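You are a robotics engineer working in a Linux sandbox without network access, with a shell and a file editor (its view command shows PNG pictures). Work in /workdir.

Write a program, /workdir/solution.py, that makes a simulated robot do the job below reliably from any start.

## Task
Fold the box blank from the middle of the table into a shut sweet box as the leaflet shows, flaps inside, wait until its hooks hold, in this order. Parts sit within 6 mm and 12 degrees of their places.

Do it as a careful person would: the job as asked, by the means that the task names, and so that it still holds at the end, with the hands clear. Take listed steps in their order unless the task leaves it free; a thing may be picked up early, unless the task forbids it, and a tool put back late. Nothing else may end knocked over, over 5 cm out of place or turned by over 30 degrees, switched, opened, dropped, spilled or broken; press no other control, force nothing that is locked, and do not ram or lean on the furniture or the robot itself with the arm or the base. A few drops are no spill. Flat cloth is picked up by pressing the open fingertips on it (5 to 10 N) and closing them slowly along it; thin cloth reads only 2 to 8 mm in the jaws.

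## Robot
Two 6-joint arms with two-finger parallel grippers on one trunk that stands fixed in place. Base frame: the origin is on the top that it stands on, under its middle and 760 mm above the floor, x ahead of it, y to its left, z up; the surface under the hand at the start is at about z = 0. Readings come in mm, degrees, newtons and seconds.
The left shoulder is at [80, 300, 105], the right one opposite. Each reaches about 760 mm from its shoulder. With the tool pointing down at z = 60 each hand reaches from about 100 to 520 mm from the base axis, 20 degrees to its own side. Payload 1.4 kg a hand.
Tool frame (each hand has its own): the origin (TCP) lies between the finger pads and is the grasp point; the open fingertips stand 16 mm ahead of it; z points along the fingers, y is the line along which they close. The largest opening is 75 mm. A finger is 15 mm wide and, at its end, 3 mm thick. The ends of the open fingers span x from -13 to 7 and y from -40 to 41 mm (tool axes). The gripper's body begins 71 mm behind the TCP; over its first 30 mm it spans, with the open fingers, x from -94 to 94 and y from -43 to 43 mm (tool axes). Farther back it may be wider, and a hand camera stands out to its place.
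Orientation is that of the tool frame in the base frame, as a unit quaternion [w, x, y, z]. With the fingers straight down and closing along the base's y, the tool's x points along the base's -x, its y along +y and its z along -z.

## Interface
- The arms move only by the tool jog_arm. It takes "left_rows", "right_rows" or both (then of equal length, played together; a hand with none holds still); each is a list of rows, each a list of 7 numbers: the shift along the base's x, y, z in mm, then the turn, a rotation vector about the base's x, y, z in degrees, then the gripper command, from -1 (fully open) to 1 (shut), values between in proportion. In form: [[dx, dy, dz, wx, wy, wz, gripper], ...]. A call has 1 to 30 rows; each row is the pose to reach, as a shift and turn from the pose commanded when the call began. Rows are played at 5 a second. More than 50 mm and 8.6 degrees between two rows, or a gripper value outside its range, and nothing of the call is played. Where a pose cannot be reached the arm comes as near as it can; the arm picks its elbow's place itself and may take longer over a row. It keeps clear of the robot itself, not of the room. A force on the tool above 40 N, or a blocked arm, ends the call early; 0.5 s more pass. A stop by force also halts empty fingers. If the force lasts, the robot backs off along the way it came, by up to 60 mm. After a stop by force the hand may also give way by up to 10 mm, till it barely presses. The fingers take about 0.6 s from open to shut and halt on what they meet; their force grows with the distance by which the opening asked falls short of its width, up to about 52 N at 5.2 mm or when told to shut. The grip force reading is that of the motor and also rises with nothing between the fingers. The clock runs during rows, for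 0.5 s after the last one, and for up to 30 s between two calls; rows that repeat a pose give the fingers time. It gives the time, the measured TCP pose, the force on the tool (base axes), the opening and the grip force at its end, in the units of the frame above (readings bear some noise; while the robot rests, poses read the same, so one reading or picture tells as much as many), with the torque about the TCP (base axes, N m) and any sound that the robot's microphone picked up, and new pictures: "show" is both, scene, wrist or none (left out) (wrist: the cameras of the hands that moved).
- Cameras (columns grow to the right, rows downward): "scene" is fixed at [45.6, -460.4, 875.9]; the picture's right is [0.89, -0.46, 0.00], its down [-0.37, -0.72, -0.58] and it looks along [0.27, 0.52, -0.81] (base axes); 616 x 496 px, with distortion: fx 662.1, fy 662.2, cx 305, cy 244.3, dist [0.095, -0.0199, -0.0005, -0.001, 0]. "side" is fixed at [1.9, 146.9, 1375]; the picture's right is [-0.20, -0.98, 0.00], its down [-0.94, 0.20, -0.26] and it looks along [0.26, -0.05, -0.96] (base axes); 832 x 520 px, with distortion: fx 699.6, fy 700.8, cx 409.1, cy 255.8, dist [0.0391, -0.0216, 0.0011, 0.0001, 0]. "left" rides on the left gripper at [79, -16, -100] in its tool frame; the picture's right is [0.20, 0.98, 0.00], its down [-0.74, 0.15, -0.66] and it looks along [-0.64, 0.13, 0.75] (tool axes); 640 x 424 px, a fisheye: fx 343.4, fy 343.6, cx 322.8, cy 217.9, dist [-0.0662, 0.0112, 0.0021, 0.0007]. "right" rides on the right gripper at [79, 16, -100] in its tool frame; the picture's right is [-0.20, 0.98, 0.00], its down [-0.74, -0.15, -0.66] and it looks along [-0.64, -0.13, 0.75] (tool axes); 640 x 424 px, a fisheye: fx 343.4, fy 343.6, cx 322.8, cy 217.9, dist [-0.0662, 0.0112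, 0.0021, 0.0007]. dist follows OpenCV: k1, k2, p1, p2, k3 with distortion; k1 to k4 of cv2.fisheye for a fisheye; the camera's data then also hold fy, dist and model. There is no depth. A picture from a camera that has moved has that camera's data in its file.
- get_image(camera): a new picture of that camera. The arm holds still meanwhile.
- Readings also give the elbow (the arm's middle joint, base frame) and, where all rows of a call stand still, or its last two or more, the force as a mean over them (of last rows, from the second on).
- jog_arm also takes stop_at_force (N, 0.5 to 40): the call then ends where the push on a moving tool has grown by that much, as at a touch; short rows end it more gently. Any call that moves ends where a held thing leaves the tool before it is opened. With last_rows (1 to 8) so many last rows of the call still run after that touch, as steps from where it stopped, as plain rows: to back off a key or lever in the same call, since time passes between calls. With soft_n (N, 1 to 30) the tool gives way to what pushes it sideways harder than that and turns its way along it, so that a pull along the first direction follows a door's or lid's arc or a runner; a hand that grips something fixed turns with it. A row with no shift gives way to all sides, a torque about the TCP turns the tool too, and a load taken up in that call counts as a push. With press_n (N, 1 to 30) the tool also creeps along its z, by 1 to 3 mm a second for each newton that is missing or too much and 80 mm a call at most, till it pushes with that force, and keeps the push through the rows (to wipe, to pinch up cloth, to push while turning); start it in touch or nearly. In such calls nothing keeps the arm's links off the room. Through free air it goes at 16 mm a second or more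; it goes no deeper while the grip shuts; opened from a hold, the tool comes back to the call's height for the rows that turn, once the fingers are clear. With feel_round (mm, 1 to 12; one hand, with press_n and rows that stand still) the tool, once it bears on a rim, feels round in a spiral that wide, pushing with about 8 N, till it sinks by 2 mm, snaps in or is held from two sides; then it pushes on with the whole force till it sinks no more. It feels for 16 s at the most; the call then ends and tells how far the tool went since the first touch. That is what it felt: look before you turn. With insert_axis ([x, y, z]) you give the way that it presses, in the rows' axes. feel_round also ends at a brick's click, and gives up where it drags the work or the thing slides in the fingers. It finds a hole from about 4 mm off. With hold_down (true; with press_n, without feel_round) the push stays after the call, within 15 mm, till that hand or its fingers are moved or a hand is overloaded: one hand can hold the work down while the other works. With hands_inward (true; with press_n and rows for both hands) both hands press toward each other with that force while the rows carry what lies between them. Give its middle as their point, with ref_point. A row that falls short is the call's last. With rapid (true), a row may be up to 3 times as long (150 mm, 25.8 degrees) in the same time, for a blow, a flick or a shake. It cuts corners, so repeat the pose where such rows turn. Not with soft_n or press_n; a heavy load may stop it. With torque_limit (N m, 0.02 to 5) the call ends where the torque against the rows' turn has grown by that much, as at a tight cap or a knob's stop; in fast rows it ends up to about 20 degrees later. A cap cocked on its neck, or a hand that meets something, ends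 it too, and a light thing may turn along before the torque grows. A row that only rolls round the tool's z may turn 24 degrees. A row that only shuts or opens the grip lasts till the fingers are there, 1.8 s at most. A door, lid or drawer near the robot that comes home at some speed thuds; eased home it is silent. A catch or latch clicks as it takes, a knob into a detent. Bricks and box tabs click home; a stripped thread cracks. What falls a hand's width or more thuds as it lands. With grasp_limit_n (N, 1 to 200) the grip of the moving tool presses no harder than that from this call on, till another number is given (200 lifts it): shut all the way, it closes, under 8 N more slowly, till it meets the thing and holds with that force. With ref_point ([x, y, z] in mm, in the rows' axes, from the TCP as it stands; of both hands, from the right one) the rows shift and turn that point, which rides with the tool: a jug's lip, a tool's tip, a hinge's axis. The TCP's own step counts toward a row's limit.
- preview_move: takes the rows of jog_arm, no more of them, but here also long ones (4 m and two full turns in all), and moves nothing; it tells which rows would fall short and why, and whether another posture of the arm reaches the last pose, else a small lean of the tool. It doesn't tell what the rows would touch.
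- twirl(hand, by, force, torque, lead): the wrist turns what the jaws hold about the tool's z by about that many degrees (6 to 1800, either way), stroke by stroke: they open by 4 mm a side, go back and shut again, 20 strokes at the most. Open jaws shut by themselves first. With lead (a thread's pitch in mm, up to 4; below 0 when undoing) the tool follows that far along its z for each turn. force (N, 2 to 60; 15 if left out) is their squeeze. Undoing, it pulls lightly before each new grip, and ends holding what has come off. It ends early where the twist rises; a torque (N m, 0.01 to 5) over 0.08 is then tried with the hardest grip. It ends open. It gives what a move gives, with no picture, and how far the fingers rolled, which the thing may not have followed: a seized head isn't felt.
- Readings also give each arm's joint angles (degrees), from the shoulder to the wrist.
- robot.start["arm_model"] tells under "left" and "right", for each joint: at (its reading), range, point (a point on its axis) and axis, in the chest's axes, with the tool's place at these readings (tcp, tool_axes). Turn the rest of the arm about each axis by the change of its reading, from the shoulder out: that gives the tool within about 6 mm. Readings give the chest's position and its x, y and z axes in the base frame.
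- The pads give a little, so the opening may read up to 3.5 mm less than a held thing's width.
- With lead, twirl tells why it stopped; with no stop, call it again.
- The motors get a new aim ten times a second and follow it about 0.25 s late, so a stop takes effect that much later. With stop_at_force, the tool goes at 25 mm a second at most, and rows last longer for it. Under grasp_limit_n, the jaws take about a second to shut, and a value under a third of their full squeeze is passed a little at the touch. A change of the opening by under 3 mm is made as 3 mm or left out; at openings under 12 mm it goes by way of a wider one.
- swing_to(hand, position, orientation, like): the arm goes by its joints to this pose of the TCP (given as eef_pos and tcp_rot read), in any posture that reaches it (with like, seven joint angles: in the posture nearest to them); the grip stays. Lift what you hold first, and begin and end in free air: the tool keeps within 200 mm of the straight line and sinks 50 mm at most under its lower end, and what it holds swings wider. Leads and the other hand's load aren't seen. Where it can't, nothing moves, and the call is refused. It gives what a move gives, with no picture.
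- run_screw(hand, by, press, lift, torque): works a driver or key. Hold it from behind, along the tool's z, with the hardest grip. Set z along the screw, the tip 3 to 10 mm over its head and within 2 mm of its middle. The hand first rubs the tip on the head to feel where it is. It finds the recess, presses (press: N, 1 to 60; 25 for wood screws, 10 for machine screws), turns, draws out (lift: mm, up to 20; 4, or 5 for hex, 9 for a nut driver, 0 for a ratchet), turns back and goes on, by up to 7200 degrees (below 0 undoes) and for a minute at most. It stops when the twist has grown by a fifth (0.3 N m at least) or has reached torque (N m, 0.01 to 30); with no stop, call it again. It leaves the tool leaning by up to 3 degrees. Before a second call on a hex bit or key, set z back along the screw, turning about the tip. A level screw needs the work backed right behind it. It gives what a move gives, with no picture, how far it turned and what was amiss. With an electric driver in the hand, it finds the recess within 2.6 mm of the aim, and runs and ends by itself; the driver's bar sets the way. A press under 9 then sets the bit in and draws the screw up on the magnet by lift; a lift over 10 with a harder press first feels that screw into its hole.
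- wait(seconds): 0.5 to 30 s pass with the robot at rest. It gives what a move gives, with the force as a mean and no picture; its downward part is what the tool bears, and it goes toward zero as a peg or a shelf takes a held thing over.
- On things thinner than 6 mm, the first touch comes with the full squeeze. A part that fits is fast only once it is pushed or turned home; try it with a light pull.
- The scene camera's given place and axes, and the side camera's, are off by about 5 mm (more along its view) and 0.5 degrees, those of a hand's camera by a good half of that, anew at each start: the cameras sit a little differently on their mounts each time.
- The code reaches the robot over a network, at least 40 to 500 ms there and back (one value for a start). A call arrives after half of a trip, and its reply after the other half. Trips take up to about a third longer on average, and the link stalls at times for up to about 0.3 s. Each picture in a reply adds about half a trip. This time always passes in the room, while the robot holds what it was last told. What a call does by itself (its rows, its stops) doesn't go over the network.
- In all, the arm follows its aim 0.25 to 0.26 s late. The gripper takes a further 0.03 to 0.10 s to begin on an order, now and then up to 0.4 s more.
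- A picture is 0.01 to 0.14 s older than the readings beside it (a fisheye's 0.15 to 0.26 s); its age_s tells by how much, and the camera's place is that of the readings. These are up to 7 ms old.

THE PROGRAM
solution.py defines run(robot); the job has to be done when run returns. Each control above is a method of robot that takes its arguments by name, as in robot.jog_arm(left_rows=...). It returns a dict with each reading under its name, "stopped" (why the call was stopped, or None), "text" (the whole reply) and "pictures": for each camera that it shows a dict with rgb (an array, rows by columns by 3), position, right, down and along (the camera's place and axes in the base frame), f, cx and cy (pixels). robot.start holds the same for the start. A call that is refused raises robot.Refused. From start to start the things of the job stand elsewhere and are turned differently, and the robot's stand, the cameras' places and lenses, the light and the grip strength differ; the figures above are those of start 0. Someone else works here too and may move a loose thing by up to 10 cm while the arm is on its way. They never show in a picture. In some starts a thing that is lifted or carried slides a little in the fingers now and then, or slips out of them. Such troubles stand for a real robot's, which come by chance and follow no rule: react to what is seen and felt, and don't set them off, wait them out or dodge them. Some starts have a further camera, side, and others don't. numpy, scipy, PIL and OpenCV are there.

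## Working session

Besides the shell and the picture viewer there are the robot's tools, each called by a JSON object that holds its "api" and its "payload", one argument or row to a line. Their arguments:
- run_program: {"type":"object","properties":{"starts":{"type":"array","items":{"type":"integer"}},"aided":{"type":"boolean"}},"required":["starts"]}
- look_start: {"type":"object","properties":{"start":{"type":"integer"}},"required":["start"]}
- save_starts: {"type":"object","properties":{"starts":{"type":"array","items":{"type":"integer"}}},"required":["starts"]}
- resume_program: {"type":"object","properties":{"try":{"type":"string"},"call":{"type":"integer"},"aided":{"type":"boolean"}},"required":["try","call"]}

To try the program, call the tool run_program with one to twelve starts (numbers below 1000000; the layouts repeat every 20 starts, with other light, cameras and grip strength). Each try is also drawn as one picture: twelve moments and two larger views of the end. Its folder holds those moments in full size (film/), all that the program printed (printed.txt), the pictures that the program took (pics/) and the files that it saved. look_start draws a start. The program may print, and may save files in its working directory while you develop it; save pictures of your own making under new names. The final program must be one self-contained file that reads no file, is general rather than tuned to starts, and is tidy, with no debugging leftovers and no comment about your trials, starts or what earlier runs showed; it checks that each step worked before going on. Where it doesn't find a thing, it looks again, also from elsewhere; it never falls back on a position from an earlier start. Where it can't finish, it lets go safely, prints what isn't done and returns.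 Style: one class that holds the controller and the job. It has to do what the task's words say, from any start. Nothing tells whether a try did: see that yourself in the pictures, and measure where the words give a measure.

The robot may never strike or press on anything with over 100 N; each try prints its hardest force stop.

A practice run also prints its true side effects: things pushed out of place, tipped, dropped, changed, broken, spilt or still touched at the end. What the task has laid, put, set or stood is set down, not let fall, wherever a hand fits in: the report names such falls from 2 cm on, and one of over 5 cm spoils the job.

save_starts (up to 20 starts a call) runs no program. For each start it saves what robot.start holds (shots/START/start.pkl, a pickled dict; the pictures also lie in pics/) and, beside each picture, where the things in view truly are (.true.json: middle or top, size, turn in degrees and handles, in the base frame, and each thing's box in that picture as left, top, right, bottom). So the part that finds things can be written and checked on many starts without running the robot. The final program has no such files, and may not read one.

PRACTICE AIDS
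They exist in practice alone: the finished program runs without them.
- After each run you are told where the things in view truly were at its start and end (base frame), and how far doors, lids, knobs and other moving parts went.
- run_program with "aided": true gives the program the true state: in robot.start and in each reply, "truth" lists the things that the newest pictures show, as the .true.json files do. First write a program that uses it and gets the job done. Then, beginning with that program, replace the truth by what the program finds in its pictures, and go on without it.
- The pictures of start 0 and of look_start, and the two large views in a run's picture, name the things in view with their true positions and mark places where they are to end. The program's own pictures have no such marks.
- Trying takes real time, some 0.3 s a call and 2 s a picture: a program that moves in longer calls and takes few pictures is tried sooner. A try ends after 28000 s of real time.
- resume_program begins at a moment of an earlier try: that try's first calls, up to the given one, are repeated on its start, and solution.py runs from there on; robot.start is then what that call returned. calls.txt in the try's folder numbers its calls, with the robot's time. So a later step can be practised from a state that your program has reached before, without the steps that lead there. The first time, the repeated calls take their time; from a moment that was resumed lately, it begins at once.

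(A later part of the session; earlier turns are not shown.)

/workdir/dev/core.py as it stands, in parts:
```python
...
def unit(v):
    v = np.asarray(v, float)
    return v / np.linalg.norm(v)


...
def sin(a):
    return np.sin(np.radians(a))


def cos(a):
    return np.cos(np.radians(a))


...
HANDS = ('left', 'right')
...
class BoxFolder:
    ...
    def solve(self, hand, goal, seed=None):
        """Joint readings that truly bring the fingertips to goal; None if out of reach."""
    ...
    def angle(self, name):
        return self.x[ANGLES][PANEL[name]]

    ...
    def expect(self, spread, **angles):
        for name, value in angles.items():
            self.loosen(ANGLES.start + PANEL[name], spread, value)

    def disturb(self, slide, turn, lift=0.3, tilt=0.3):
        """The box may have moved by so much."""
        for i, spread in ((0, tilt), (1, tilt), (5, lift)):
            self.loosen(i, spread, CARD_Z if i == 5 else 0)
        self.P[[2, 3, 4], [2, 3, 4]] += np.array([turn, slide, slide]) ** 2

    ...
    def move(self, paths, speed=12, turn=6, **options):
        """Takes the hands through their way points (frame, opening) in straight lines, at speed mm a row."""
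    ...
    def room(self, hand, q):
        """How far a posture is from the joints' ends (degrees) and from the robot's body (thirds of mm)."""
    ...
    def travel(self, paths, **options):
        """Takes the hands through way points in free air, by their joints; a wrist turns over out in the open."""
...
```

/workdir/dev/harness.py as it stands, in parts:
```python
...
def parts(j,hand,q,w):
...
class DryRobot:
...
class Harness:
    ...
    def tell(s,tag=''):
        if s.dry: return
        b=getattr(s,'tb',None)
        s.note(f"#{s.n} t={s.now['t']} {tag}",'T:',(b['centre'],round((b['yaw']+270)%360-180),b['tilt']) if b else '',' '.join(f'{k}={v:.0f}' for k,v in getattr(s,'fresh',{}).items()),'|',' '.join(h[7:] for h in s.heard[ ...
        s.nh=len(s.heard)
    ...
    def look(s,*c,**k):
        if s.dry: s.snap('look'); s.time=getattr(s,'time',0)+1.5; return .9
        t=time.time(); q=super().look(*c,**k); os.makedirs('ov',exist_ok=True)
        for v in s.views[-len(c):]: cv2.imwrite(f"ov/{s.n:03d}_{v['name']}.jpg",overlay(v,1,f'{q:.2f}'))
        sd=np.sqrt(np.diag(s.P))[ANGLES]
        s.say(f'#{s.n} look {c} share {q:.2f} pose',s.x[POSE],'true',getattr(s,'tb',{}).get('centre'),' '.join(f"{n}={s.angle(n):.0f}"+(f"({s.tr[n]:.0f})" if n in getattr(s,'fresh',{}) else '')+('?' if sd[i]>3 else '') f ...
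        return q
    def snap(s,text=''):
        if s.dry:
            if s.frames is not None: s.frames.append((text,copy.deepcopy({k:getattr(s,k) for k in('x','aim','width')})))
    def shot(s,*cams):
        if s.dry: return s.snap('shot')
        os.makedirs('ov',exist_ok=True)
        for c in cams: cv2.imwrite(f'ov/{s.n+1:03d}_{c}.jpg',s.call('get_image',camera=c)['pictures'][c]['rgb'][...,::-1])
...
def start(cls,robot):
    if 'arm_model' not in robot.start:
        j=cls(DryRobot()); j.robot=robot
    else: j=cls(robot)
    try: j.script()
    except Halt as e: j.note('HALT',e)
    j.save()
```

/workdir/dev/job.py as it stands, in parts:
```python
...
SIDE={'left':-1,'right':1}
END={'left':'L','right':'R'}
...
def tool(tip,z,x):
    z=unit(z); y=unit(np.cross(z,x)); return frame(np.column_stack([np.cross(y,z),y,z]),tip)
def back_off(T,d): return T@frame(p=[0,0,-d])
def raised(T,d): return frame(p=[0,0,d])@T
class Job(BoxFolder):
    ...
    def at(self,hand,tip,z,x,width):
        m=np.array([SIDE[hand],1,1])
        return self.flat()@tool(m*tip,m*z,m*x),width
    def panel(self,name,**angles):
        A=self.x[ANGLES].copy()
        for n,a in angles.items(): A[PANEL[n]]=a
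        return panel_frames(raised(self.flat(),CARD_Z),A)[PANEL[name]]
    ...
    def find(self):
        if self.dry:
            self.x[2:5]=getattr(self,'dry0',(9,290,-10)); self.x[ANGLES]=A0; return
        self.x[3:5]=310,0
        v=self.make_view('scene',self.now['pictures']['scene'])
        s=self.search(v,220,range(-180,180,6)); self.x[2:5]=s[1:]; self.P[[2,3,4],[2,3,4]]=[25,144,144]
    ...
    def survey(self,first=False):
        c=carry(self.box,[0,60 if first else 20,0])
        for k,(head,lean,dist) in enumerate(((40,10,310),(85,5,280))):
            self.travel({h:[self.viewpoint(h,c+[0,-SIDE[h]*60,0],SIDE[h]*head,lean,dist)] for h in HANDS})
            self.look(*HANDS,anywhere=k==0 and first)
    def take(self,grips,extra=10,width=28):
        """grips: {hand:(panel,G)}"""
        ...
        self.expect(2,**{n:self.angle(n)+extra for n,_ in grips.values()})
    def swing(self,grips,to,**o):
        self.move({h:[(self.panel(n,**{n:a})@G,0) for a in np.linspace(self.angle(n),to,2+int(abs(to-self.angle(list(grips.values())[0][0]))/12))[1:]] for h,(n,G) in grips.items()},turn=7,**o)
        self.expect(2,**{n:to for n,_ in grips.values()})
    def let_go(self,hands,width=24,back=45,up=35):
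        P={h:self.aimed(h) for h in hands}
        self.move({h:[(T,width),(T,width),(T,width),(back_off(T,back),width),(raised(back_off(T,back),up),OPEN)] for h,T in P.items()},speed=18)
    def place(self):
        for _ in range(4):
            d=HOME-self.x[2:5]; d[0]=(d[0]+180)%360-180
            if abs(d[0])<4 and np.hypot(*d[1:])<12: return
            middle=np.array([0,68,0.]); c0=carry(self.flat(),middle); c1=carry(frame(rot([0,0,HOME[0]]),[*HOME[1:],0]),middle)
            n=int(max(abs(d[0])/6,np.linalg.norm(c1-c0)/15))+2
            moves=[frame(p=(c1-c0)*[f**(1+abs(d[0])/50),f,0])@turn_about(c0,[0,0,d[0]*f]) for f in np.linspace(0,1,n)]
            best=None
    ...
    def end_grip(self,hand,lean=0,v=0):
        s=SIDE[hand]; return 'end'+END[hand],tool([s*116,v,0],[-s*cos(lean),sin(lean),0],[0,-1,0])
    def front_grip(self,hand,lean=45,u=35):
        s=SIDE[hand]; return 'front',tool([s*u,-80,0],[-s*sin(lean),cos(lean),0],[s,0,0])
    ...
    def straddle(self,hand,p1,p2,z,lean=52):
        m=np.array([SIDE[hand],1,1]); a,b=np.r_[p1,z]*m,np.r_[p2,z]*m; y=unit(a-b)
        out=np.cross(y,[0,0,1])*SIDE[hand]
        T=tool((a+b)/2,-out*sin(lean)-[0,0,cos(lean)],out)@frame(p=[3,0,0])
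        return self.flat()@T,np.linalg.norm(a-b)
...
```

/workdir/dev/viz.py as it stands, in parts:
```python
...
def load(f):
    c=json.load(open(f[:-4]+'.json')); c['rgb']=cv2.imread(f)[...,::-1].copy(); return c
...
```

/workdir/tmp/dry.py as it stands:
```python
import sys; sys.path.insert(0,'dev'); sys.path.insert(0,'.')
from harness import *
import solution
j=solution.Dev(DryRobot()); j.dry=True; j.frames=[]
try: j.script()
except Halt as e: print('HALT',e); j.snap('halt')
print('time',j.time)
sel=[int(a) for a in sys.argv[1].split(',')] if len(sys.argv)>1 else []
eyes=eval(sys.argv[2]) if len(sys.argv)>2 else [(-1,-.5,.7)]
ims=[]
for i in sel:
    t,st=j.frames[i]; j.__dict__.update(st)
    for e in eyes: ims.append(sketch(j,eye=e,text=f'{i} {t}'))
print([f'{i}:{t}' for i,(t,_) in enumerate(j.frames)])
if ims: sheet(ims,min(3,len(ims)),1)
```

View /workdir/start0/pics/000_scene.png

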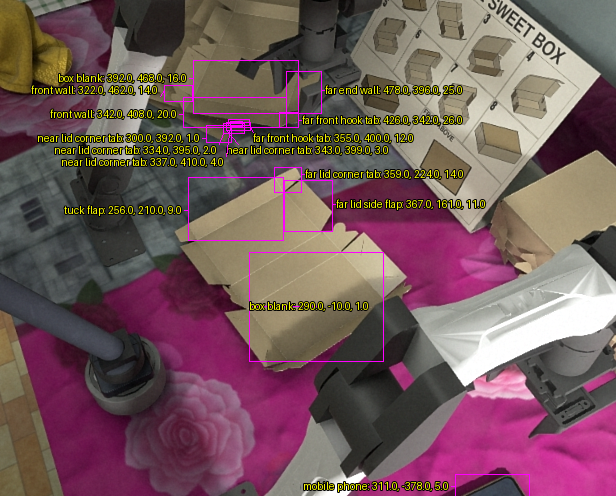

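```bash
cd /workdir; ls runs/013_start0 runs/013_start0/film runs/013_start0/ov; cat dev/viz.py; cat dev/mont.py; cat runs/013_start0/printed.txt; sed -n 358,372p dev/core.py
```

```text
runs/013_start0:
calls.txt
film
film.png
full.txt
ov
pics
printed.txt
solution.py
st

runs/013_start0/film:
00_115s.png
01_115s.png
02_123s.png
03_123s.png
04_130s.png
05_130s.png
06_139s.png
07_139s.png
08_152s.png
09_152s.png
10_152s.png
11_152s.png

runs/013_start0/ov:
081_right.jpg
083_left.jpg
import sys,json,pickle,glob
from core import *
np.set_printoptions(suppress=True,linewidth=220,precision=1)
TRUE={'front wall':'front','back wall':'back','far end wall':'endR','near end wall':'endL','far front hook tab':'fhookR','near front hook tab':'fhookL','far back hook tab':'bhookR','near back hook tab':'bhookL','lid':'lid','tuck flap':'tuck','far lid side flap':'sideR','near lid side flap':'sideL','far lid corner tab':'cornerR','near lid corner tab':'cornerL'}
A0=np.array([dict(floor=0,front=51.5,back=-1.4,endR=23.9,endL=37.8,fhookR=10,fhookL=20,bhookR=24,bhookL=61.9,lid=1,tuck=34,sideR=33.9,sideL=31.9,cornerR=16,cornerL=41.9)[n] for n in PANELS])
def load(f):
    c=json.load(open(f[:-4]+'.json')); c['rgb']=cv2.imread(f)[...,::-1].copy(); return c
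def overlay(v,k=1,text=''):
    im=cv2.resize(v['cam']['rgb'][...,::-1],None,fx=k,fy=k,interpolation=cv2.INTER_CUBIC); m=v.get('edges')
    im[cv2.resize(cv2.morphologyEx(v['free'],cv2.MORPH_GRADIENT,np.ones((2,2))),(im.shape[1],im.shape[0]),interpolation=0)>0]=(255,128,0)
    if m:
      for p,d,w,u in zip(m['p'],m['offset'],m['weight'],m['outline']|m['inner']):
        cv2.circle(im,tuple(((p+.5)*k).astype(int)),1,(0,255,0) if w>0 and abs(d)<2 else (0,0,255) if u else (255,255,0),-1)
    cv2.putText(im,text,(5,im.shape[0]-8),0,0.6,(0,255,255),2)
    return im
def sheet(ims,cols,sc,out='/workdir/tmp/m.png'):
    ims=[cv2.resize(i,None,fx=sc,fy=sc,interpolation=cv2.INTER_AREA) for i in ims]
    h=max(i.shape[0] for i in ims); w=max(i.shape[1] for i in ims)
    ims=[cv2.copyMakeBorder(i,0,h-i.shape[0],0,w-i.shape[1],0) for i in ims]
    while len(ims)%cols: ims.append(np.zeros((h,w,3),np.uint8))
    cv2.imwrite(out,np.vstack([np.hstack(ims[j:j+cols]) for j in range(0,len(ims),cols)]))
class Fake:
    def __init__(s,n): s.start=pickle.load(open(f'/workdir/shots/{n}/start.pkl','rb'))
import sys,cv2,numpy as np,glob,os
# usage: mont.py out cols scale files...
out,cols,sc=sys.argv[1],int(sys.argv[2]),float(sys.argv[3])
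fs=sys.argv[4:]
ims=[]
for f in fs:
    im=cv2.imread(f); im=cv2.resize(im,None,fx=sc,fy=sc,interpolation=cv2.INTER_CUBIC if sc>1 else cv2.INTER_AREA)
    cv2.putText(im,os.path.basename(f)[:-4],(5,18),0,0.55,(0,255,0),2); ims.append(im)
h=max(i.shape[0] for i in ims); w=max(i.shape[1] for i in ims)
ims=[cv2.copyMakeBorder(i,0,h-i.shape[0],0,w-i.shape[1],0) for i in ims]
while len(ims)%cols: ims.append(np.zeros((h,w,3),np.uint8))
cv2.imwrite(out,np.vstack([np.hstack(ims[j:j+cols]) for j in range(0,len(ims),cols)]))
#79 t=141.0 off T: ([286.0, -3.0, 1.0], -90, 0) endR=90 fhookR=89 front=89 fhookL=2 endL=44 bhookR=23 bhookL=59 back=-0 sideR=32 lid=-0 sideL=30 cornerR=16 tuck=31 cornerL=41 | 
#80 t=142.8 off T: ([286.0, -3.0, 1.0], -90, 0) front=89 fhookL=2 fhookR=89 endL=44 endR=90 bhookR=23 bhookL=59 back=-0 sideR=32 lid=-0 sideL=30 cornerR=16 cornerL=41 | 
#82 t=145.8 free T: ([286.0, -3.0, 1.0], -90, 0) fhookR=89 fhookL=2 endR=90 endL=44 front=89 bhookR=23 bhookL=59 back=-0 sideR=32 sideL=30 lid=0 cornerR=16 cornerL=41 | 
#84 t=152.0 wait T: ([286.0, -3.0, 1.0], -90, 0) fhookR=89 fhookL=2 endR=90 endL=44 front=89 bhookR=23 bhookL=59 back=-0 sideR=32 sideL=30 lid=0 cornerR=16 cornerL=41 tuck=31 | 
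    def edge_scores(view, T, reach, wanted=True):
        """For the edge points in sight: how much the picture looks like such an edge, across it."""
        cam, R = view['cam'], T[EDGE_PANEL, :3, :3]
        X = np.einsum('nij,nj->ni', R, EDGE_PLACE) + T[EDGE_PANEL, :3, 3]
        p = project(cam, X)
        along = project(cam, X + np.einsum('nij,nj->ni', R, EDGE_TANGENT)) - p
        inward = project(cam, X + np.einsum('nij,nj->ni', R, EDGE_INWARD)) - p
        scale, far = np.linalg.norm(along, axis=1) + 1e-9, np.linalg.norm(X, axis=1)
        along /= scale[:, None]
        n = along[:, ::-1] * [-1, 1]
        n *= np.where((inward * n).sum(1) < 0, 1, -1)[:, None]
        k = np.flatnonzero(wanted & (X[:, 2] > 0.3 * far) & (scale > 0.25)
                           & (sample(view['free'], p[:, None], cv2.INTER_NEAREST)[:, 0] > 0))
        k = k[first_hit(T, X[k]) > 1 - 2.5 / far[k]]
        if len(k) < 2:
```

```bash
cd /workdir; python dev/mont.py tmp/m.png 2 1.0 runs/013_start0/film/11_152s.png runs/013_start0/film/10_152s.png runs/013_start0/ov/081_right.jpg runs/013_start0/ov/083_left.jpg && echo ok; cat runs/011_start0/solution.py; cat runs/012_start0/solution.py
```

```text
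ok
import sys; sys.path.insert(0,'/workdir/dev')
from harness import *
from job import *
class Dev(Harness,Job):
    def script(s):
        s.find(); s.survey(True); s.place(); s.survey(); s.end_walls()
        g={'left':s.front_grip('left')}
        s.take(g,8,24); s.swing(g,90); s.disturb(2,1,1,1); s.expect(8,fhookL=5,fhookR=5,endL=50,endR=50); s.look('right'); s.tell('front up'); s.shot('scene','left')
def run(robot):
    j=Dev(robot)
    try: j.script()
    except Halt as e: print('HALT',e)
    j.save()
import sys; sys.path.insert(0,'/workdir/dev')
from harness import *
from job import *
class Dev(Harness,Job):
    def script(s):
        s.resume('011_start0',64); h='right'; S=lambda *a,**k:s.straddle(h,*a,**k)
        s.travel({h:[S([145,2],[160,-68],70)]}); s.look(h)
        s.move({h:[S([137,2],[152,-68],21)]})
        s.move({h:[S([89+49*cos(a)+2-4*(a-45)/45,2],[104+49*cos(a)+2,-68],1+49*sin(a)-15) for a in (45,60,75,90)]},speed=6); s.tell('end up'); s.expect(3,endR=90); s.shot(h)
        for p2 in ([103,-55],[100,-45],[96,-35],[91,-25],[87,-22]):
            s.move({h:[S([87,2],p2,34)]},speed=3); s.tell(str(p2))
        s.shot(h,'left')
        s.call('wait',seconds=5); s.tell('wait')
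def run(robot): start(Dev,robot)
```

View /workdir/tmp/m.png

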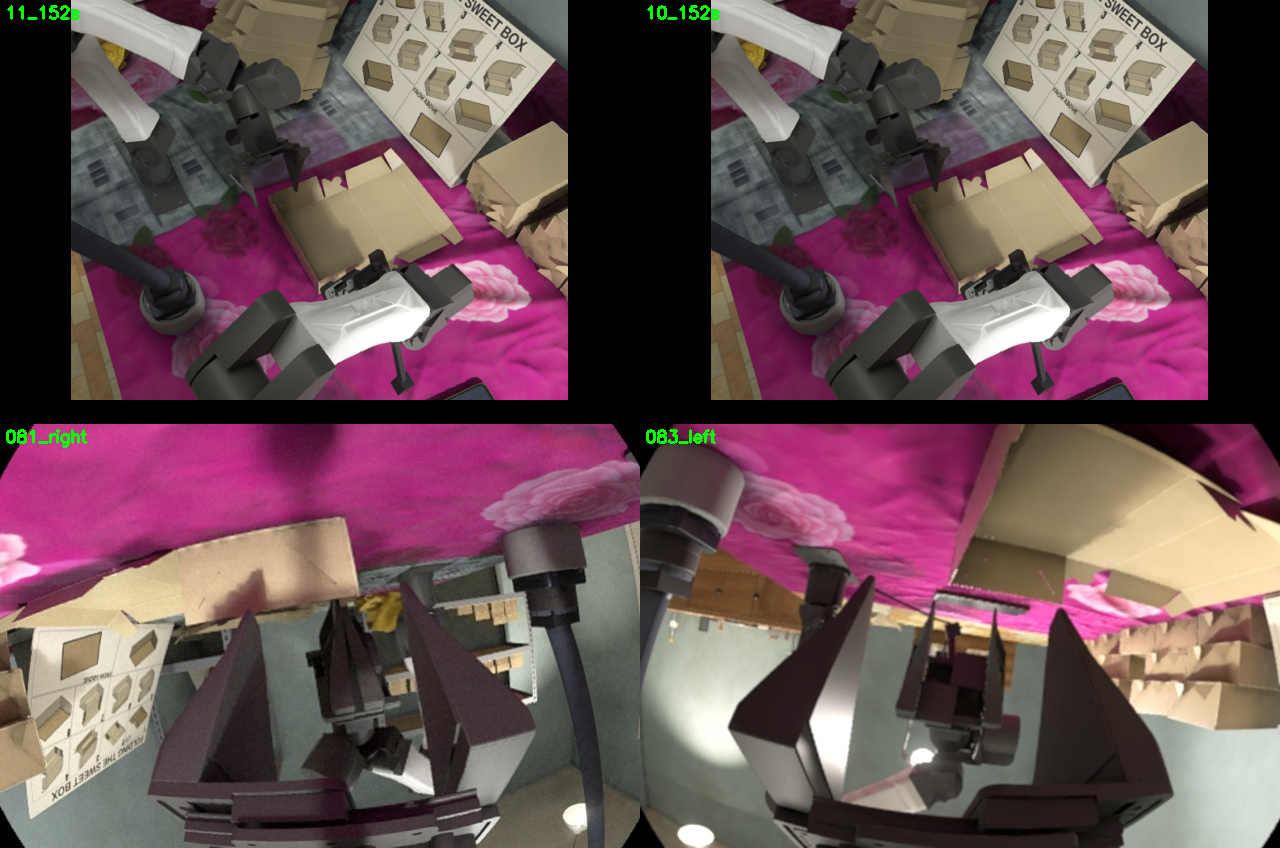

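```bash
cd /workdir
cat runs/012_start0/printed.txt | cut -c1-200; tail -22 runs/012_start0/full.txt | grep -v '^==' | cut -c1-220
python - <<'E'
import pickle
s=pickle.load(open('/workdir/shots/0/start.pkl','rb'))
print(s['arm_model']['right']['range'])
E
```

```text
#69 t=126.0 end up T: ([285.0, -4.0, 1.0], -90, 0) fhookR=2 endR=97 front=89 fhookL=2 endL=44 bhookR=23 bhookL=60 back=0 sideR=32 lid=-0 sideL=30 cornerR=16 cornerL=41 tuck=32 | thud
#71 t=127.8 [103, -55] T: ([285.0, -4.0, 1.0], -90, 0) fhookR=7 endR=99 front=89 fhookL=2 endL=44 bhookR=23 bhookL=60 back=0 sideR=32 lid=-0 sideL=30 cornerR=16 tuck=32 cornerL=41 | 
#72 t=129.0 [100, -45] T: ([285.0, -4.0, 1.0], -90, 0) fhookR=33 endR=97 front=89 fhookL=2 endL=44 bhookR=23 bhookL=60 back=0 sideR=32 lid=-0 sideL=30 cornerR=16 tuck=32 cornerL=41 | 
#73 t=130.2 [96, -35] T: ([286.0, -3.0, 1.0], -90, 0) fhookR=74 endR=96 front=89 fhookL=2 endL=44 bhookR=23 bhookL=60 back=0 sideR=32 lid=-0 sideL=30 cornerR=16 tuck=32 cornerL=41 | 
#74 t=131.4 [91, -25] T: ([286.0, -3.0, 1.0], -90, 0) endR=95 fhookR=91 front=89 fhookL=2 endL=44 bhookR=23 bhookL=60 back=0 sideR=32 lid=-0 sideL=30 cornerR=16 tuck=32 cornerL=41 | thud
#75 t=132.6 [87, -22] T: ([286.0, -3.0, 1.0], -90, 0) endR=90 fhookR=90 front=89 fhookL=2 endL=44 bhookR=23 bhookL=59 back=0 sideR=32 lid=-0 sideL=30 cornerR=16 tuck=31 cornerL=41 | thud
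#78 t=139.2 wait T: ([286.0, -3.0, 1.0], -90, 0) endR=90 fhookR=90 front=89 fhookL=2 endL=44 bhookR=23 bhookL=59 back=-0 sideR=32 lid=-0 sideL=30 cornerR=16 tuck=31 cornerL=41 | 
    > heard: thud
#69 t=126.0 script:9 | r at [ 98.8 -33.   30.9] err [ 0.2 -0.5  0.5] [-0.1 -0.1  0. ] F [ 1.9 -2.9  0.2] w 71.8
      T: [285.0, -4.0, 1.0] fhookR=2 endR=97 front=89 fhookL=2 endL=44 bhookR=23 bhookL=60 back=0 sideR=32 lid=-0 sideL=30 cornerR=16 cornerL=41 tuck=32
#71 t=127.8 script:11 | r at [ 97.2 -26.5  29.5] err [ 0.1 -0.5  0.1] [-0.2 -0.1  0. ] F [-0.6 -4.1  0. ] w 58.8
      T: [285.0, -4.0, 1.0] fhookR=7 endR=99 front=89 fhookL=2 endL=44 bhookR=23 bhookL=60 back=0 sideR=32 lid=-0 sideL=30 cornerR=16 tuck=32 cornerL=41
#72 t=129.0 script:11 | r at [ 96.5 -23.3  29.4] err [ 1.  -2.3 -0. ] [-0.6 -0.3  0.1] F [0.3 0.5 0.1] w 49.1
      T: [285.0, -4.0, 1.0] fhookR=33 endR=97 front=89 fhookL=2 endL=44 bhookR=23 bhookL=60 back=0 sideR=32 lid=-0 sideL=30 cornerR=16 tuck=32 cornerL=41
#73 t=130.2 script:11 | r at [ 94.4 -17.9  28.6] err [ 0.8 -1.9 -0.8] [-0.6 -0.2 -0. ] F [ 2.2  3.1 -0.3] w 38.2
      T: [286.0, -3.0, 1.0] fhookR=74 endR=96 front=89 fhookL=2 endL=44 bhookR=23 bhookL=60 back=0 sideR=32 lid=-0 sideL=30 cornerR=16 tuck=32 cornerL=41
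    > heard: thud
#74 t=131.4 script:11 | r at [ 92.  -11.7  29.4] err [ 0.9 -0.5 -0. ] [-0.3 -0.1  0.2] F [1.5 3.4 0.1] w 27.6
      T: [286.0, -3.0, 1.0] endR=95 fhookR=91 front=89 fhookL=2 endL=44 bhookR=23 bhookL=60 back=0 sideR=32 lid=-0 sideL=30 cornerR=16 tuck=32 cornerL=41
    > heard: thud
#75 t=132.6 script:11 | r at [ 93.5 -10.9  25.8] err [ 4.4 -0.9 -3.7] [-0.5 -1.6 -0.3] F [2.8 1.5 0.3] w 24.4
      T: [286.0, -3.0, 1.0] endR=90 fhookR=90 front=89 fhookL=2 endL=44 bhookR=23 bhookL=59 back=0 sideR=32 lid=-0 sideL=30 cornerR=16 tuck=31 cornerL=41
[[-148.0, 173.0], [-88.0, 118.0], [0.0, 0.0], [2.0, 175.0], [-88.0, 88.0], [2.0, 178.0], [-118.0, 118.0]]
```

```bash
cd /workdir; python - <<'E'
import re
s=open('dev/job.py').read()
old=s[s.index("    def swing("):s.index("    def let_go(")]
new='''    def swing(self,grips,to,**o):
        if not isinstance(to,dict): to={n:to for n,_ in grips.values()}
        start={n:self.angle(n) for n in to}; N=1+int(max(abs(to[n]-start[n]) for n in to)/12)
        self.move({h:[(self.panel(n,**{k:start[k]+f*(to[k]-start[k]) for k in to})@G,0) for f in np.arange(1,N+1)/N] for h,(n,G) in grips.items()},turn=7,**o)
        self.expect(2,**to)
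    def side_grip(self,hand,lean=10,v=185):
        s=SIDE[hand]; return 'side'+END[hand],tool([s*107,v,0],[-s*cos(lean),-sin(lean),0],[0,-1,0])
    def finger(self,hand,tip,heading,dip,roll=0,width=0):
        """heading 0: along -u (inward); positive turns toward the front"""
        z=np.array([-cos(dip)*cos(heading),-cos(dip)*sin(heading),-sin(dip)]); x=unit(np.cross([0,0,1],z))
        x=x*cos(roll)+np.cross(z,x)*sin(roll)*(1 if np.cross(z,x)[2]<0 else -1)
        return self.at(hand,np.array(tip,float),z,x,width)
'''
s=s.replace(old,new)
open('dev/job.py','w').write(s)
E
cat > solution.py <<'E'
import sys; sys.path.insert(0,'/workdir/dev')
from harness import *
from job import *
class Dev(Harness,Job):
    def script(s):
        s.dry0=(-90,272,0)
        s.find()
        if not s.dry: s.survey(True); s.place()
        s.survey()
        g={'left':s.end_grip('left',38,-22),'right':s.end_grip('right')}
        s.take(g,11); s.snap('take'); s.swing(g,91); s.tell('ends up')
        r={'right':g['right']}; s.swing(r,52); s.let_go(['right']); s.disturb(2,1,1,1); s.expect(6,endR=47)
        r={'right':s.side_grip('right')}
        s.take(r,11); s.snap('take'); s.tell('side'); s.swing(r,dict(back=45)); s.snap(); s.swing(r,dict(back=93)); s.tell('back up'); s.shot('scene','left','right')
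        s.swing(r,dict(back=50,sideR=33)); s.let_go(['right']); s.expect(6,back=47,lid=0,sideR=32); s.look('right'); s.tell('back let go')
        l={'left':g['left']}; s.swing(l,55); s.let_go(['left']); s.disturb(3,2); s.expect(6,endL=50); s.look(*HANDS); s.tell('free')
        g={'left':s.front_grip('left')}
        s.take(g,8,24); s.swing(g,90); s.disturb(2,1,1,1); s.expect(8,fhookL=5,fhookR=5,endL=50,endR=50)
        h='right'; S=lambda *a,**k:s.straddle(h,*a,**k)
        s.travel({h:[S([145,2],[160,-68],70)]}); s.look(h); s.tell('front up')
        s.move({h:[S([137,2],[152,-68],21)]})
        s.move({h:[S([89+49*cos(a)+2,2],[104+49*cos(a)+2,-68],1+49*sin(a)-15) for a in (45,60,75,90)]},speed=6); s.tell('end up'); s.expect(3,endR=90)
        s.move({h:[S([90,2],p2,34) for p2 in ([103,-55],[100,-45],[96,-35],[91,-25],[87,-22])]},speed=3); s.tell('wiped')
        s.move({h:[S([100,2],[100,-22],34),S([140,2],[150,-40],60)]},speed=6); s.expect(3,fhookR=90); s.disturb(2,1,1,1); s.look(h); s.tell('off')
def run(robot): start(Dev,robot)
E
python tmp/dry.py 3,6,7 | cut -c1-230
```

```text
  survey:35 lr rows 9 margin 7 
  survey:35 lr rows 6 margin 15 
  take:41 lr rows 14 margin 15 
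  take:43 lr rows 6 margin 5 r.f/table=4 r.f/endR=5 l.f/endL=5 l.f/fhookL=7 l.f/table=8
  take:44 lr rows 2 margin 5 r.f/endR=-2 l.f/endL=-2 l.f/fhookL=8 r.f/table=10
  swing:49 lr rows 10 margin 8 l.f/endL=-3 r.f/endR=-1 l.f/fhookL=12
  swing:49 r rows 8 margin 32 r.f/endR=-1 l.f/endL=-0
  let_go:60 r rows 8 margin 35 l.f/endL=-0 r.f/endR=12
HALT the right hand cannot reach [ 465. -133.   80.]
time 23.90000000000001Traceback (most recent call last):
  File "/workdir/tmp/dry.py", line 12, in <module>
    t,st=j.frames[i]; j.__dict__.update(st)
         ~~~~~~~~^^^
IndexError: list index out of range
```

```bash
cd /workdir; cat > tmp/t1.py <<'E'
import sys; sys.path.insert(0,'dev'); sys.path.insert(0,'.')
from harness import *
import solution
j=solution.Dev(DryRobot()); j.dry=True; j.dry0=(-90,272,0); j.find()
for v in (150,170,185):
  for lean in (-20,-10,0,10):
    n,G=j.side_grip('right',lean,v); out=[]
    for T in (raised(back_off(j.panel(n,sideR=45)@G,45),35),j.panel(n,sideR=45)@G,j.panel(n,sideR=45,back=45)@G,j.panel(n,sideR=45,back=93)@G,j.panel(n,sideR=20,back=93)@G):
        q=j.solve('right',T); out.append((round(j.room('right',q)),round(min(p[:,2].min() for _,p in parts(j,'right',q,0)[:-1])) if q is not None else None))
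    print(v,lean,out)
E
python tmp/t1.py
```

```text
Traceback (most recent call last):
  File "/workdir/tmp/t1.py", line 8, in <module>
    for T in (raised(back_off(j.panel(n,sideR=45)@G,45),35),j.panel(n,sideR=45)@G,j.panel(n,sideR=45,back=45)@G,j.panel(n,sideR=45,back=93)@G,j.panel(n,sideR=20,back=93)@G):
              ^^^^^^
NameError: name 'raised' is not defined
```

```bash
cd /workdir; sed -i 's/^import solution/from job import *\nimport solution/' tmp/t1.py; python tmp/t1.py
```

```text
150 -20 [(45, 76), (52, 11), (15, 23), (-1, None), (-1, None)]
150 -10 [(43, 78), (47, 12), (24, 45), (-1, None), (-1, None)]
150 0 [(28, 79), (44, 13), (36, 68), (-1, None), (-1, None)]
150 10 [(7, 79), (26, 13), (41, 74), (-1, None), (11, 8)]
170 -20 [(49, 76), (52, 11), (19, 37), (-1, None), (-1, None)]
170 -10 [(45, 78), (47, 12), (29, 60), (-1, None), (-1, None)]
170 0 [(25, 79), (42, 13), (41, 82), (-1, None), (5, 5)]
170 10 [(2, 79), (21, 13), (46, 89), (3, 24), (13, 28)]
185 -20 [(49, 76), (51, 11), (22, 48), (-1, None), (-1, None)]
185 -10 [(44, 78), (47, 12), (33, 70), (-1, None), (-1, None)]
185 0 [(22, 79), (40, 12), (44, 93), (-1, None), (6, 20)]
185 10 [(-1, None), (17, 12), (48, 99), (6, 39), (16, 43)]
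```

```bash
cd /workdir; cat > tmp/t1.py <<'E'
import sys; sys.path.insert(0,'dev'); sys.path.insert(0,'.')
from harness import *
from job import *
import solution
j=solution.Dev(DryRobot()); j.dry=True; j.dry0=(-90,272,0); j.find()
for v,lean in ((170,8),(160,12),(175,5)):
    n,G=j.side_grip('right',lean,v); out=[]
    for T in (raised(back_off(j.panel(n,sideR=45)@G,40),20),j.panel(n,sideR=45)@G,j.panel(n,sideR=30,back=45)@G,j.panel(n,sideR=20,back=93)@G,j.panel(n,sideR=10,back=93)@G,j.panel(n,sideR=20,back=93,lid=-10)@G):
        q=j.solve('right',T); print(v,lean,q,(round(j.room('right',q)),round(min(p[:,2].min() for _,p in parts(j,'right',q,0)[:-1])) if q is not None else None))
E
python tmp/t1.py
```

```text
170 8 [ 6.  48.1 61.  76.7 44.7  0.4] (11, 61)
170 8 [ 9.5 48.7 70.9 62.5 44.4  5.5] (25, 13)
170 8 [  7.9   7.2 122.2  10.4  35.5  -1.8] (34, 80)
170 8 [  9.3 -23.5 163.5 -36.9  30.4 -15.2] (11, 23)
170 8 [  5.7 -15.9 154.7 -24.1  17.7 -27.6] (16, 25)
170 8 [  8.1 -19.1 154.9 -24.   28.8 -12.7] (20, 37)
160 12 [ 6.4 51.8 55.4 83.8 44.7 -3. ] (4, 60)
160 12 [ 9.9 51.4 67.  69.  44.1  2. ] (19, 13)
160 12 [  8.6   8.9 119.2  17.8  36.2  -6.4] (34, 78)
160 12 [ 10.6 -24.3 161.1 -27.   32.9 -20.6] (14, 23)
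160 12 [  7.  -16.2 151.7 -12.3  20.9 -35.4] (19, 25)
160 12 [  9.3 -18.9 152.2 -14.6  31.  -18.3] (23, 37)
175 5 [ 5.7 44.7 66.3 70.7 44.8  3.1] (17, 61)
175 5 [ 9.3 46.2 74.9 57.  44.8  8.2] (31, 13)
175 5 [  7.4   6.  125.1   4.   35.2   1.9] (33, 78)
175 5 [  8.3 -21.2 165.7 -47.   28.8 -10.4] (9, 21)
175 5 [  4.8 -14.  157.6 -37.6  15.7 -19.4] (14, 23)
175 5 [  7.4 -18.3 157.5 -33.1  27.6  -7.7] (18, 34)
```

```bash
cd /workdir; sed -i 's/def side_grip(self,hand,lean=10,v=185)/def side_grip(self,hand,lean=5,v=172)/' dev/job.py
sed -i "s/s.swing(r,dict(back=45)); s.snap(); s.swing(r,dict(back=93))/s.swing(r,dict(back=92,sideR=18,lid=-6))/; s/dict(back=50,sideR=33)/dict(back=50,sideR=30,lid=0)/" solution.py; python tmp/dry.py 3,6,7 | cut -c1-230
```

```text
  survey:35 lr rows 9 margin 7 
  survey:35 lr rows 6 margin 15 
  take:41 lr rows 14 margin 15 
  take:43 lr rows 6 margin 5 r.f/table=4 r.f/endR=5 l.f/endL=5 l.f/fhookL=7 l.f/table=8
  take:44 lr rows 2 margin 5 r.f/endR=-2 l.f/endL=-2 l.f/fhookL=8 r.f/table=10
  swing:49 lr rows 10 margin 8 l.f/endL=-3 r.f/endR=-1 l.f/fhookL=12
  swing:49 r rows 8 margin 32 r.f/endR=-1 l.f/endL=-0
  let_go:60 r rows 8 margin 35 l.f/endL=-0 r.f/endR=12
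  take:41 r rows 6 margin 13 l.f/endL=-0
  take:43 r rows 7 margin 16 l.f/endL=-0 r.f/table=3 r.f/sideR=7
  take:44 r rows 2 margin 32 r.f/sideR=-0 l.f/endL=-0 r.f/table=8
  swing:49 r rows 16 margin 16 l.f/endL=-0 r.f/sideR=3
  swing:49 r rows 8 margin 20 l.f/endL=-0 r.f/sideR=3 r.f/cornerR=9
  let_go:60 r rows 8 margin 29 l.f/endL=-0 r.f/cornerR=11 r.f/sideR=12
  swing:49 l rows 8 margin 10 l.f/endL=-3
  let_go:60 l rows 8 margin 10 l.f/fhookL=9 l.f/table=12 l.f/endL=12
  take:41 l rows 23 margin 18 
  take:43 l rows 6 margin 13 l.f/front=5 l.rack/front=5
  take:44 l rows 1 margin 13 l.f/front=-3 l.rack/front=5
  swing:49 l rows 6 margin 16 l.f/front=-4 l.rack/front=5
  script:20 r rows 9 margin 23 l.f/front=-0 l.rack/front=5
  script:21 r rows 5 margin 24 l.f/front=-0 l.rack/front=5 r.cam/table=8
  script:22 r rows 11 margin 29 r.f/endR=-1 l.f/front=-0 l.rack/front=5 r.cam/table=8
  script:23 r rows 11 margin 26 r.f/endR=-1 r.f/fhookR=-1 l.f/front=-0 l.rack/front=5 r.f/front=11
  script:24 r rows 11 margin 23 l.f/front=-0 l.rack/front=5 r.f/endR=5
time 76.49999999999999
['0:look', '1:look', '2:look', '3:take', '4:look', '5:take', '6:shot', '7:look', '8:look', '9:look', '10:look', '11:look']
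```

View /workdir/tmp/m.png

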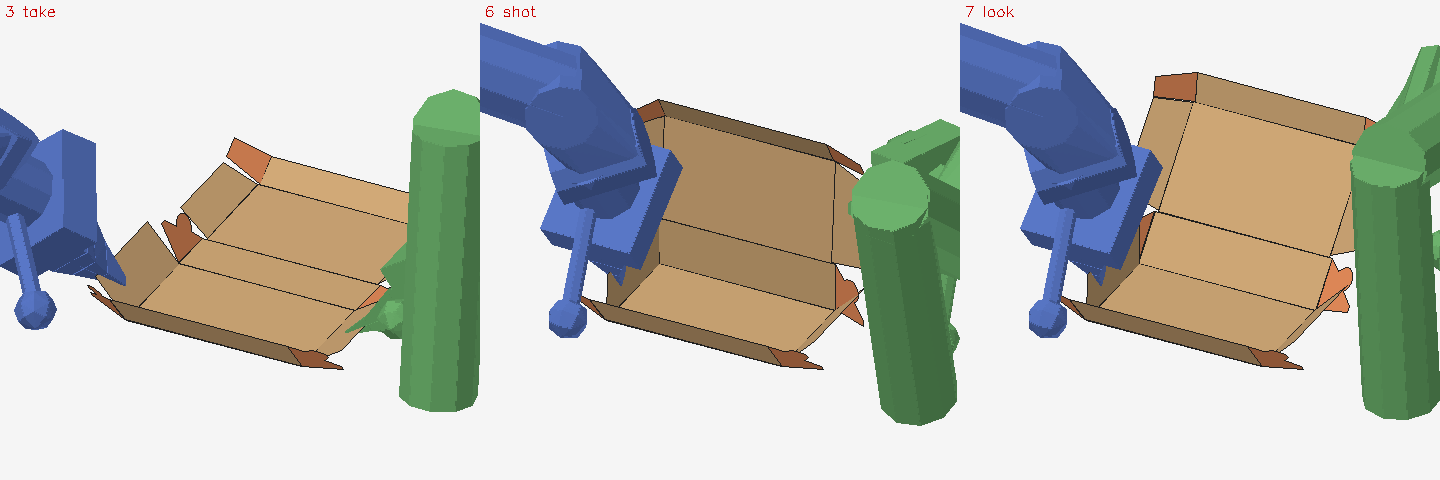

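{"api": "run_program", "payload": {
  "starts": [0],
  "aided": true
}}

```text
start 0: the program ran to its end; ended at 156 s after 83 calls; force stops 0; side effects: box tipped; box was pushed out of place; blank front is still touched; picture: runs/014_start0/film.png
truly, at the start (base frame, mm): box blank middle [290.0, -10.0, 1.0], turned -81.0 degrees; far front hook tab middle [426.0, 342.0, 26.0], turned to 20.0 degrees (shut 90.0, open 0.0); far lid corner tab middle [359.0, 224.0, 14.0], turned to 16.0 degrees (shut 90.0, open 0.0); far front hook tab middle [355.0, 400.0, 12.0], turned to -0.0 degrees (shut 90.0, open 0.0); far end wall middle [478.0, 396.0, 25.0], turned to 22.0 degrees (shut 90.0, open 0.0); front wall middle [342.0, 408.0, 20.0], turned to 13.0 degrees (shut 90.0, open 0.0); near lid corner tab middle [343.0, 399.0, 3.0], turned to 0.0 degrees (shut 90.0, open 0.0); near lid corner tab middle [334.0, 395.0, 2.0], turned to 0.0 degrees (shut 90.0, open 0.0); near lid corner tab middle [337.0, 410.0, 4.0], turned to 0.0 degrees (shut 90.0, open 0.0); mobile phone middle [311.0, -378.0, 5.0], turned -93.0 degrees; far lid side flap middle [367.0, 161.0, 11.0], turned to 33.9 degrees (shut 90.0, open 0.0); near lid corner tab middle [300.0, 392.0, 1.0], turned to 0.0 degrees (shut 90.0, open 0.0); tuck flap middle [256.0, 210.0, 9.0], turned to 34.0 degrees (shut 90.0, open 0.0); box blank middle [392.0, 468.0, 16.0], turned -130.0 degrees; near lid side flap middle [603.0, -261.0, 139.0], turned to 88.7 degrees (shut 90.0, open 0.0); front wall middle [322.0, 462.0, 14.0], turned to -0.0 degrees (shut 90.0, open 0.0)
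truly, at the end (base frame, mm): box blank middle [300.0, -19.0, 1.0], turned -179.0 degrees; near front hook tab middle [245.0, 89.0, 23.0], turned to 3.5 degrees (shut 90.0, open 0.0); far front hook tab middle [247.0, -127.0, 25.0], turned to 2.3 degrees (shut 90.0, open 0.0); front wall middle [245.0, -19.0, 26.0], turned to 87.5 degrees (shut 90.0, open 0.0); far end wall middle [301.0, -130.0, 11.0], turned to 21.3 degrees (shut 90.0, open 0.0); near end wall middle [299.0, 86.0, 19.0], turned to 49.0 degrees (shut 90.0, open 0.0); far back hook tab middle [378.0, -126.0, 5.0], turned to 7.3 degrees (shut 90.0, open 0.0); near back hook tab middle [375.0, 82.0, 17.0], turned to 58.2 degrees (shut 90.0, open 0.0); back wall middle [379.0, -18.0, 3.0], turned to 2.9 degrees (shut 90.0, open 0.0); far lid side flap middle [459.0, -119.0, 12.0], turned to 28.9 degrees (shut 90.0, open 0.0); near lid side flap middle [456.0, 86.0, 11.0], turned to 29.3 degrees (shut 90.0, open 0.0); lid middle [457.0, -17.0, 3.0], turned to -4.3 degrees (shut 90.0, open 0.0); mobile phone middle [311.0, -378.0, 5.0], turned -93.0 degrees; far lid corner tab middle [523.0, -119.0, 14.0], turned to 15.6 degrees (shut 90.0, open 0.0); near lid corner tab middle [517.0, 84.0, 19.0], turned to 40.9 degrees (shut 90.0, open 0.0); tuck flap middle [523.0, -16.0, 8.0], turned to 30.2 degrees (shut 90.0, open 0.0)
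truly, parts that move: far front hook tab turns from 90 (shut) to 0 (open) degrees: 20 at the start, 20 to 20 on the way, 20 at the end; far lid corner tab turns from 90 (shut) to 0 (open) degrees: 16 at the start, 15.6 to 16 on the way, 15.6 at the end; far front hook tab turns from 90 (shut) to 0 (open) degrees: -0 at the start, -0 to -0 on the way, -0 at the end; far end wall turns from 90 (shut) to 0 (open) degrees: 22 at the start, 14.5 to 89.8 on the way, 21.3 at the end; front wall turns from 90 (shut) to 0 (open) degrees: 13 at the start, 13 to 13 on the way, 13 at the end; near lid corner tab turns from 90 (shut) to 0 (open) degrees: 0 at the start, 0 to 0 on the way, 0 at the end; near lid corner tab turns from 90 (shut) to 0 (open) degrees: 0 at the start, 0 to 0 on the way, 0 at the end; near lid corner tab turns from 90 (shut) to 0 (open) degrees: 0 at the start, 0 to 0 on the way, 0 at the end
place right 10 18 [-1. -0.  0.] [-0.  1.  0.]
#20 t=42.7 placed T: ([246.0, -21.0, 1.0], -50, 0) front=51 fhookL=18 fhookR=10 cornerL=42 endL=38 sideL=32 endR=24 bhookL=62 back=-0 | 
place right 7 8 [0.9 0.4 0. ] [-0.4  0.9  0. ]
#33 t=67.9 placed T: ([283.0, -4.0, 1.0], -90, 1) front=52 fhookR=10 fhookL=18 endR=24 endL=37 back=1 bhookR=24 bhookL=61 | 
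#48 t=92.5 ends up T: ([283.0, -2.0, 2.0], -91, 0) endR=90 endL=91 fhookL=18 fhookR=10 bhookR=24 front=51 bhookL=61 back=0 sideR=33 lid=-0 sideL=31 cornerR=16 tuck=33 cornerL=42 | thud, thud
#55 t=105.4 side T: ([283.0, -3.0, 2.0], -91, 0) sideR=42 endL=90 fhookL=18 cornerR=16 bhookR=23 front=50 bhookL=60 lid=0 tuck=32 back=-0 endR=42 sideL=31 fhookR=10 | thud, thud
#56 t=109.4 back up T: ([282.0, -4.0, 2.0], -91, 0) sideR=19 endL=91 fhookL=17 cornerR=16 bhookL=60 bhookR=1 front=50 sideL=30 endR=39 back=91 lid=-5 tuck=32 cornerL=41 fhookR=10 | thud
#63 t=117.0 back let go T: ([282.0, -4.0, 1.0], -91, 0) endL=90 fhookL=17 front=50 bhookL=60 back=3 bhookR=6 sideR=30 endR=39 sideL=30 cornerR=16 fhookR=10 lid=-4 tuck=32 | 
#68 t=123.8 free T: ([284.0, -3.0, 1.0], -91, 0) fhookL=17 endL=52 front=50 bhookL=59 bhookR=7 sideR=30 endR=39 cornerR=16 back=3 fhookR=10 lid=-4 sideL=30 tuck=31 | 
#77 t=142.4 front up T: ([298.0, -17.0, 1.0], -90, 0) fhookL=5 front=87 fhookR=4 endL=49 endR=38 bhookL=59 bhookR=7 back=3 sideL=30 sideR=29 lid=-4 | 
#79 t=147.9 end up T: ([298.0, -16.0, 1.0], -89, 0) fhookR=1 fhookL=4 endR=21 front=88 endL=49 bhookR=7 bhookL=59 back=3 sideR=29 sideL=30 lid=-4 | 
#80 t=150.9 wiped T: ([300.0, -15.0, 1.0], -88, 0) fhookR=2 fhookL=4 endR=21 front=88 endL=49 bhookR=7 bhookL=58 back=3 sideR=29 sideL=30 lid=-4 | 
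#83 t=155.2 off T: ([300.0, -19.0, 1.0], -89, 0) fhookL=4 fhookR=2 front=88 endR=21 endL=49 bhookR=7 bhookL=58 back=3 sideR=29 sideL=29 lid=-4 |
```

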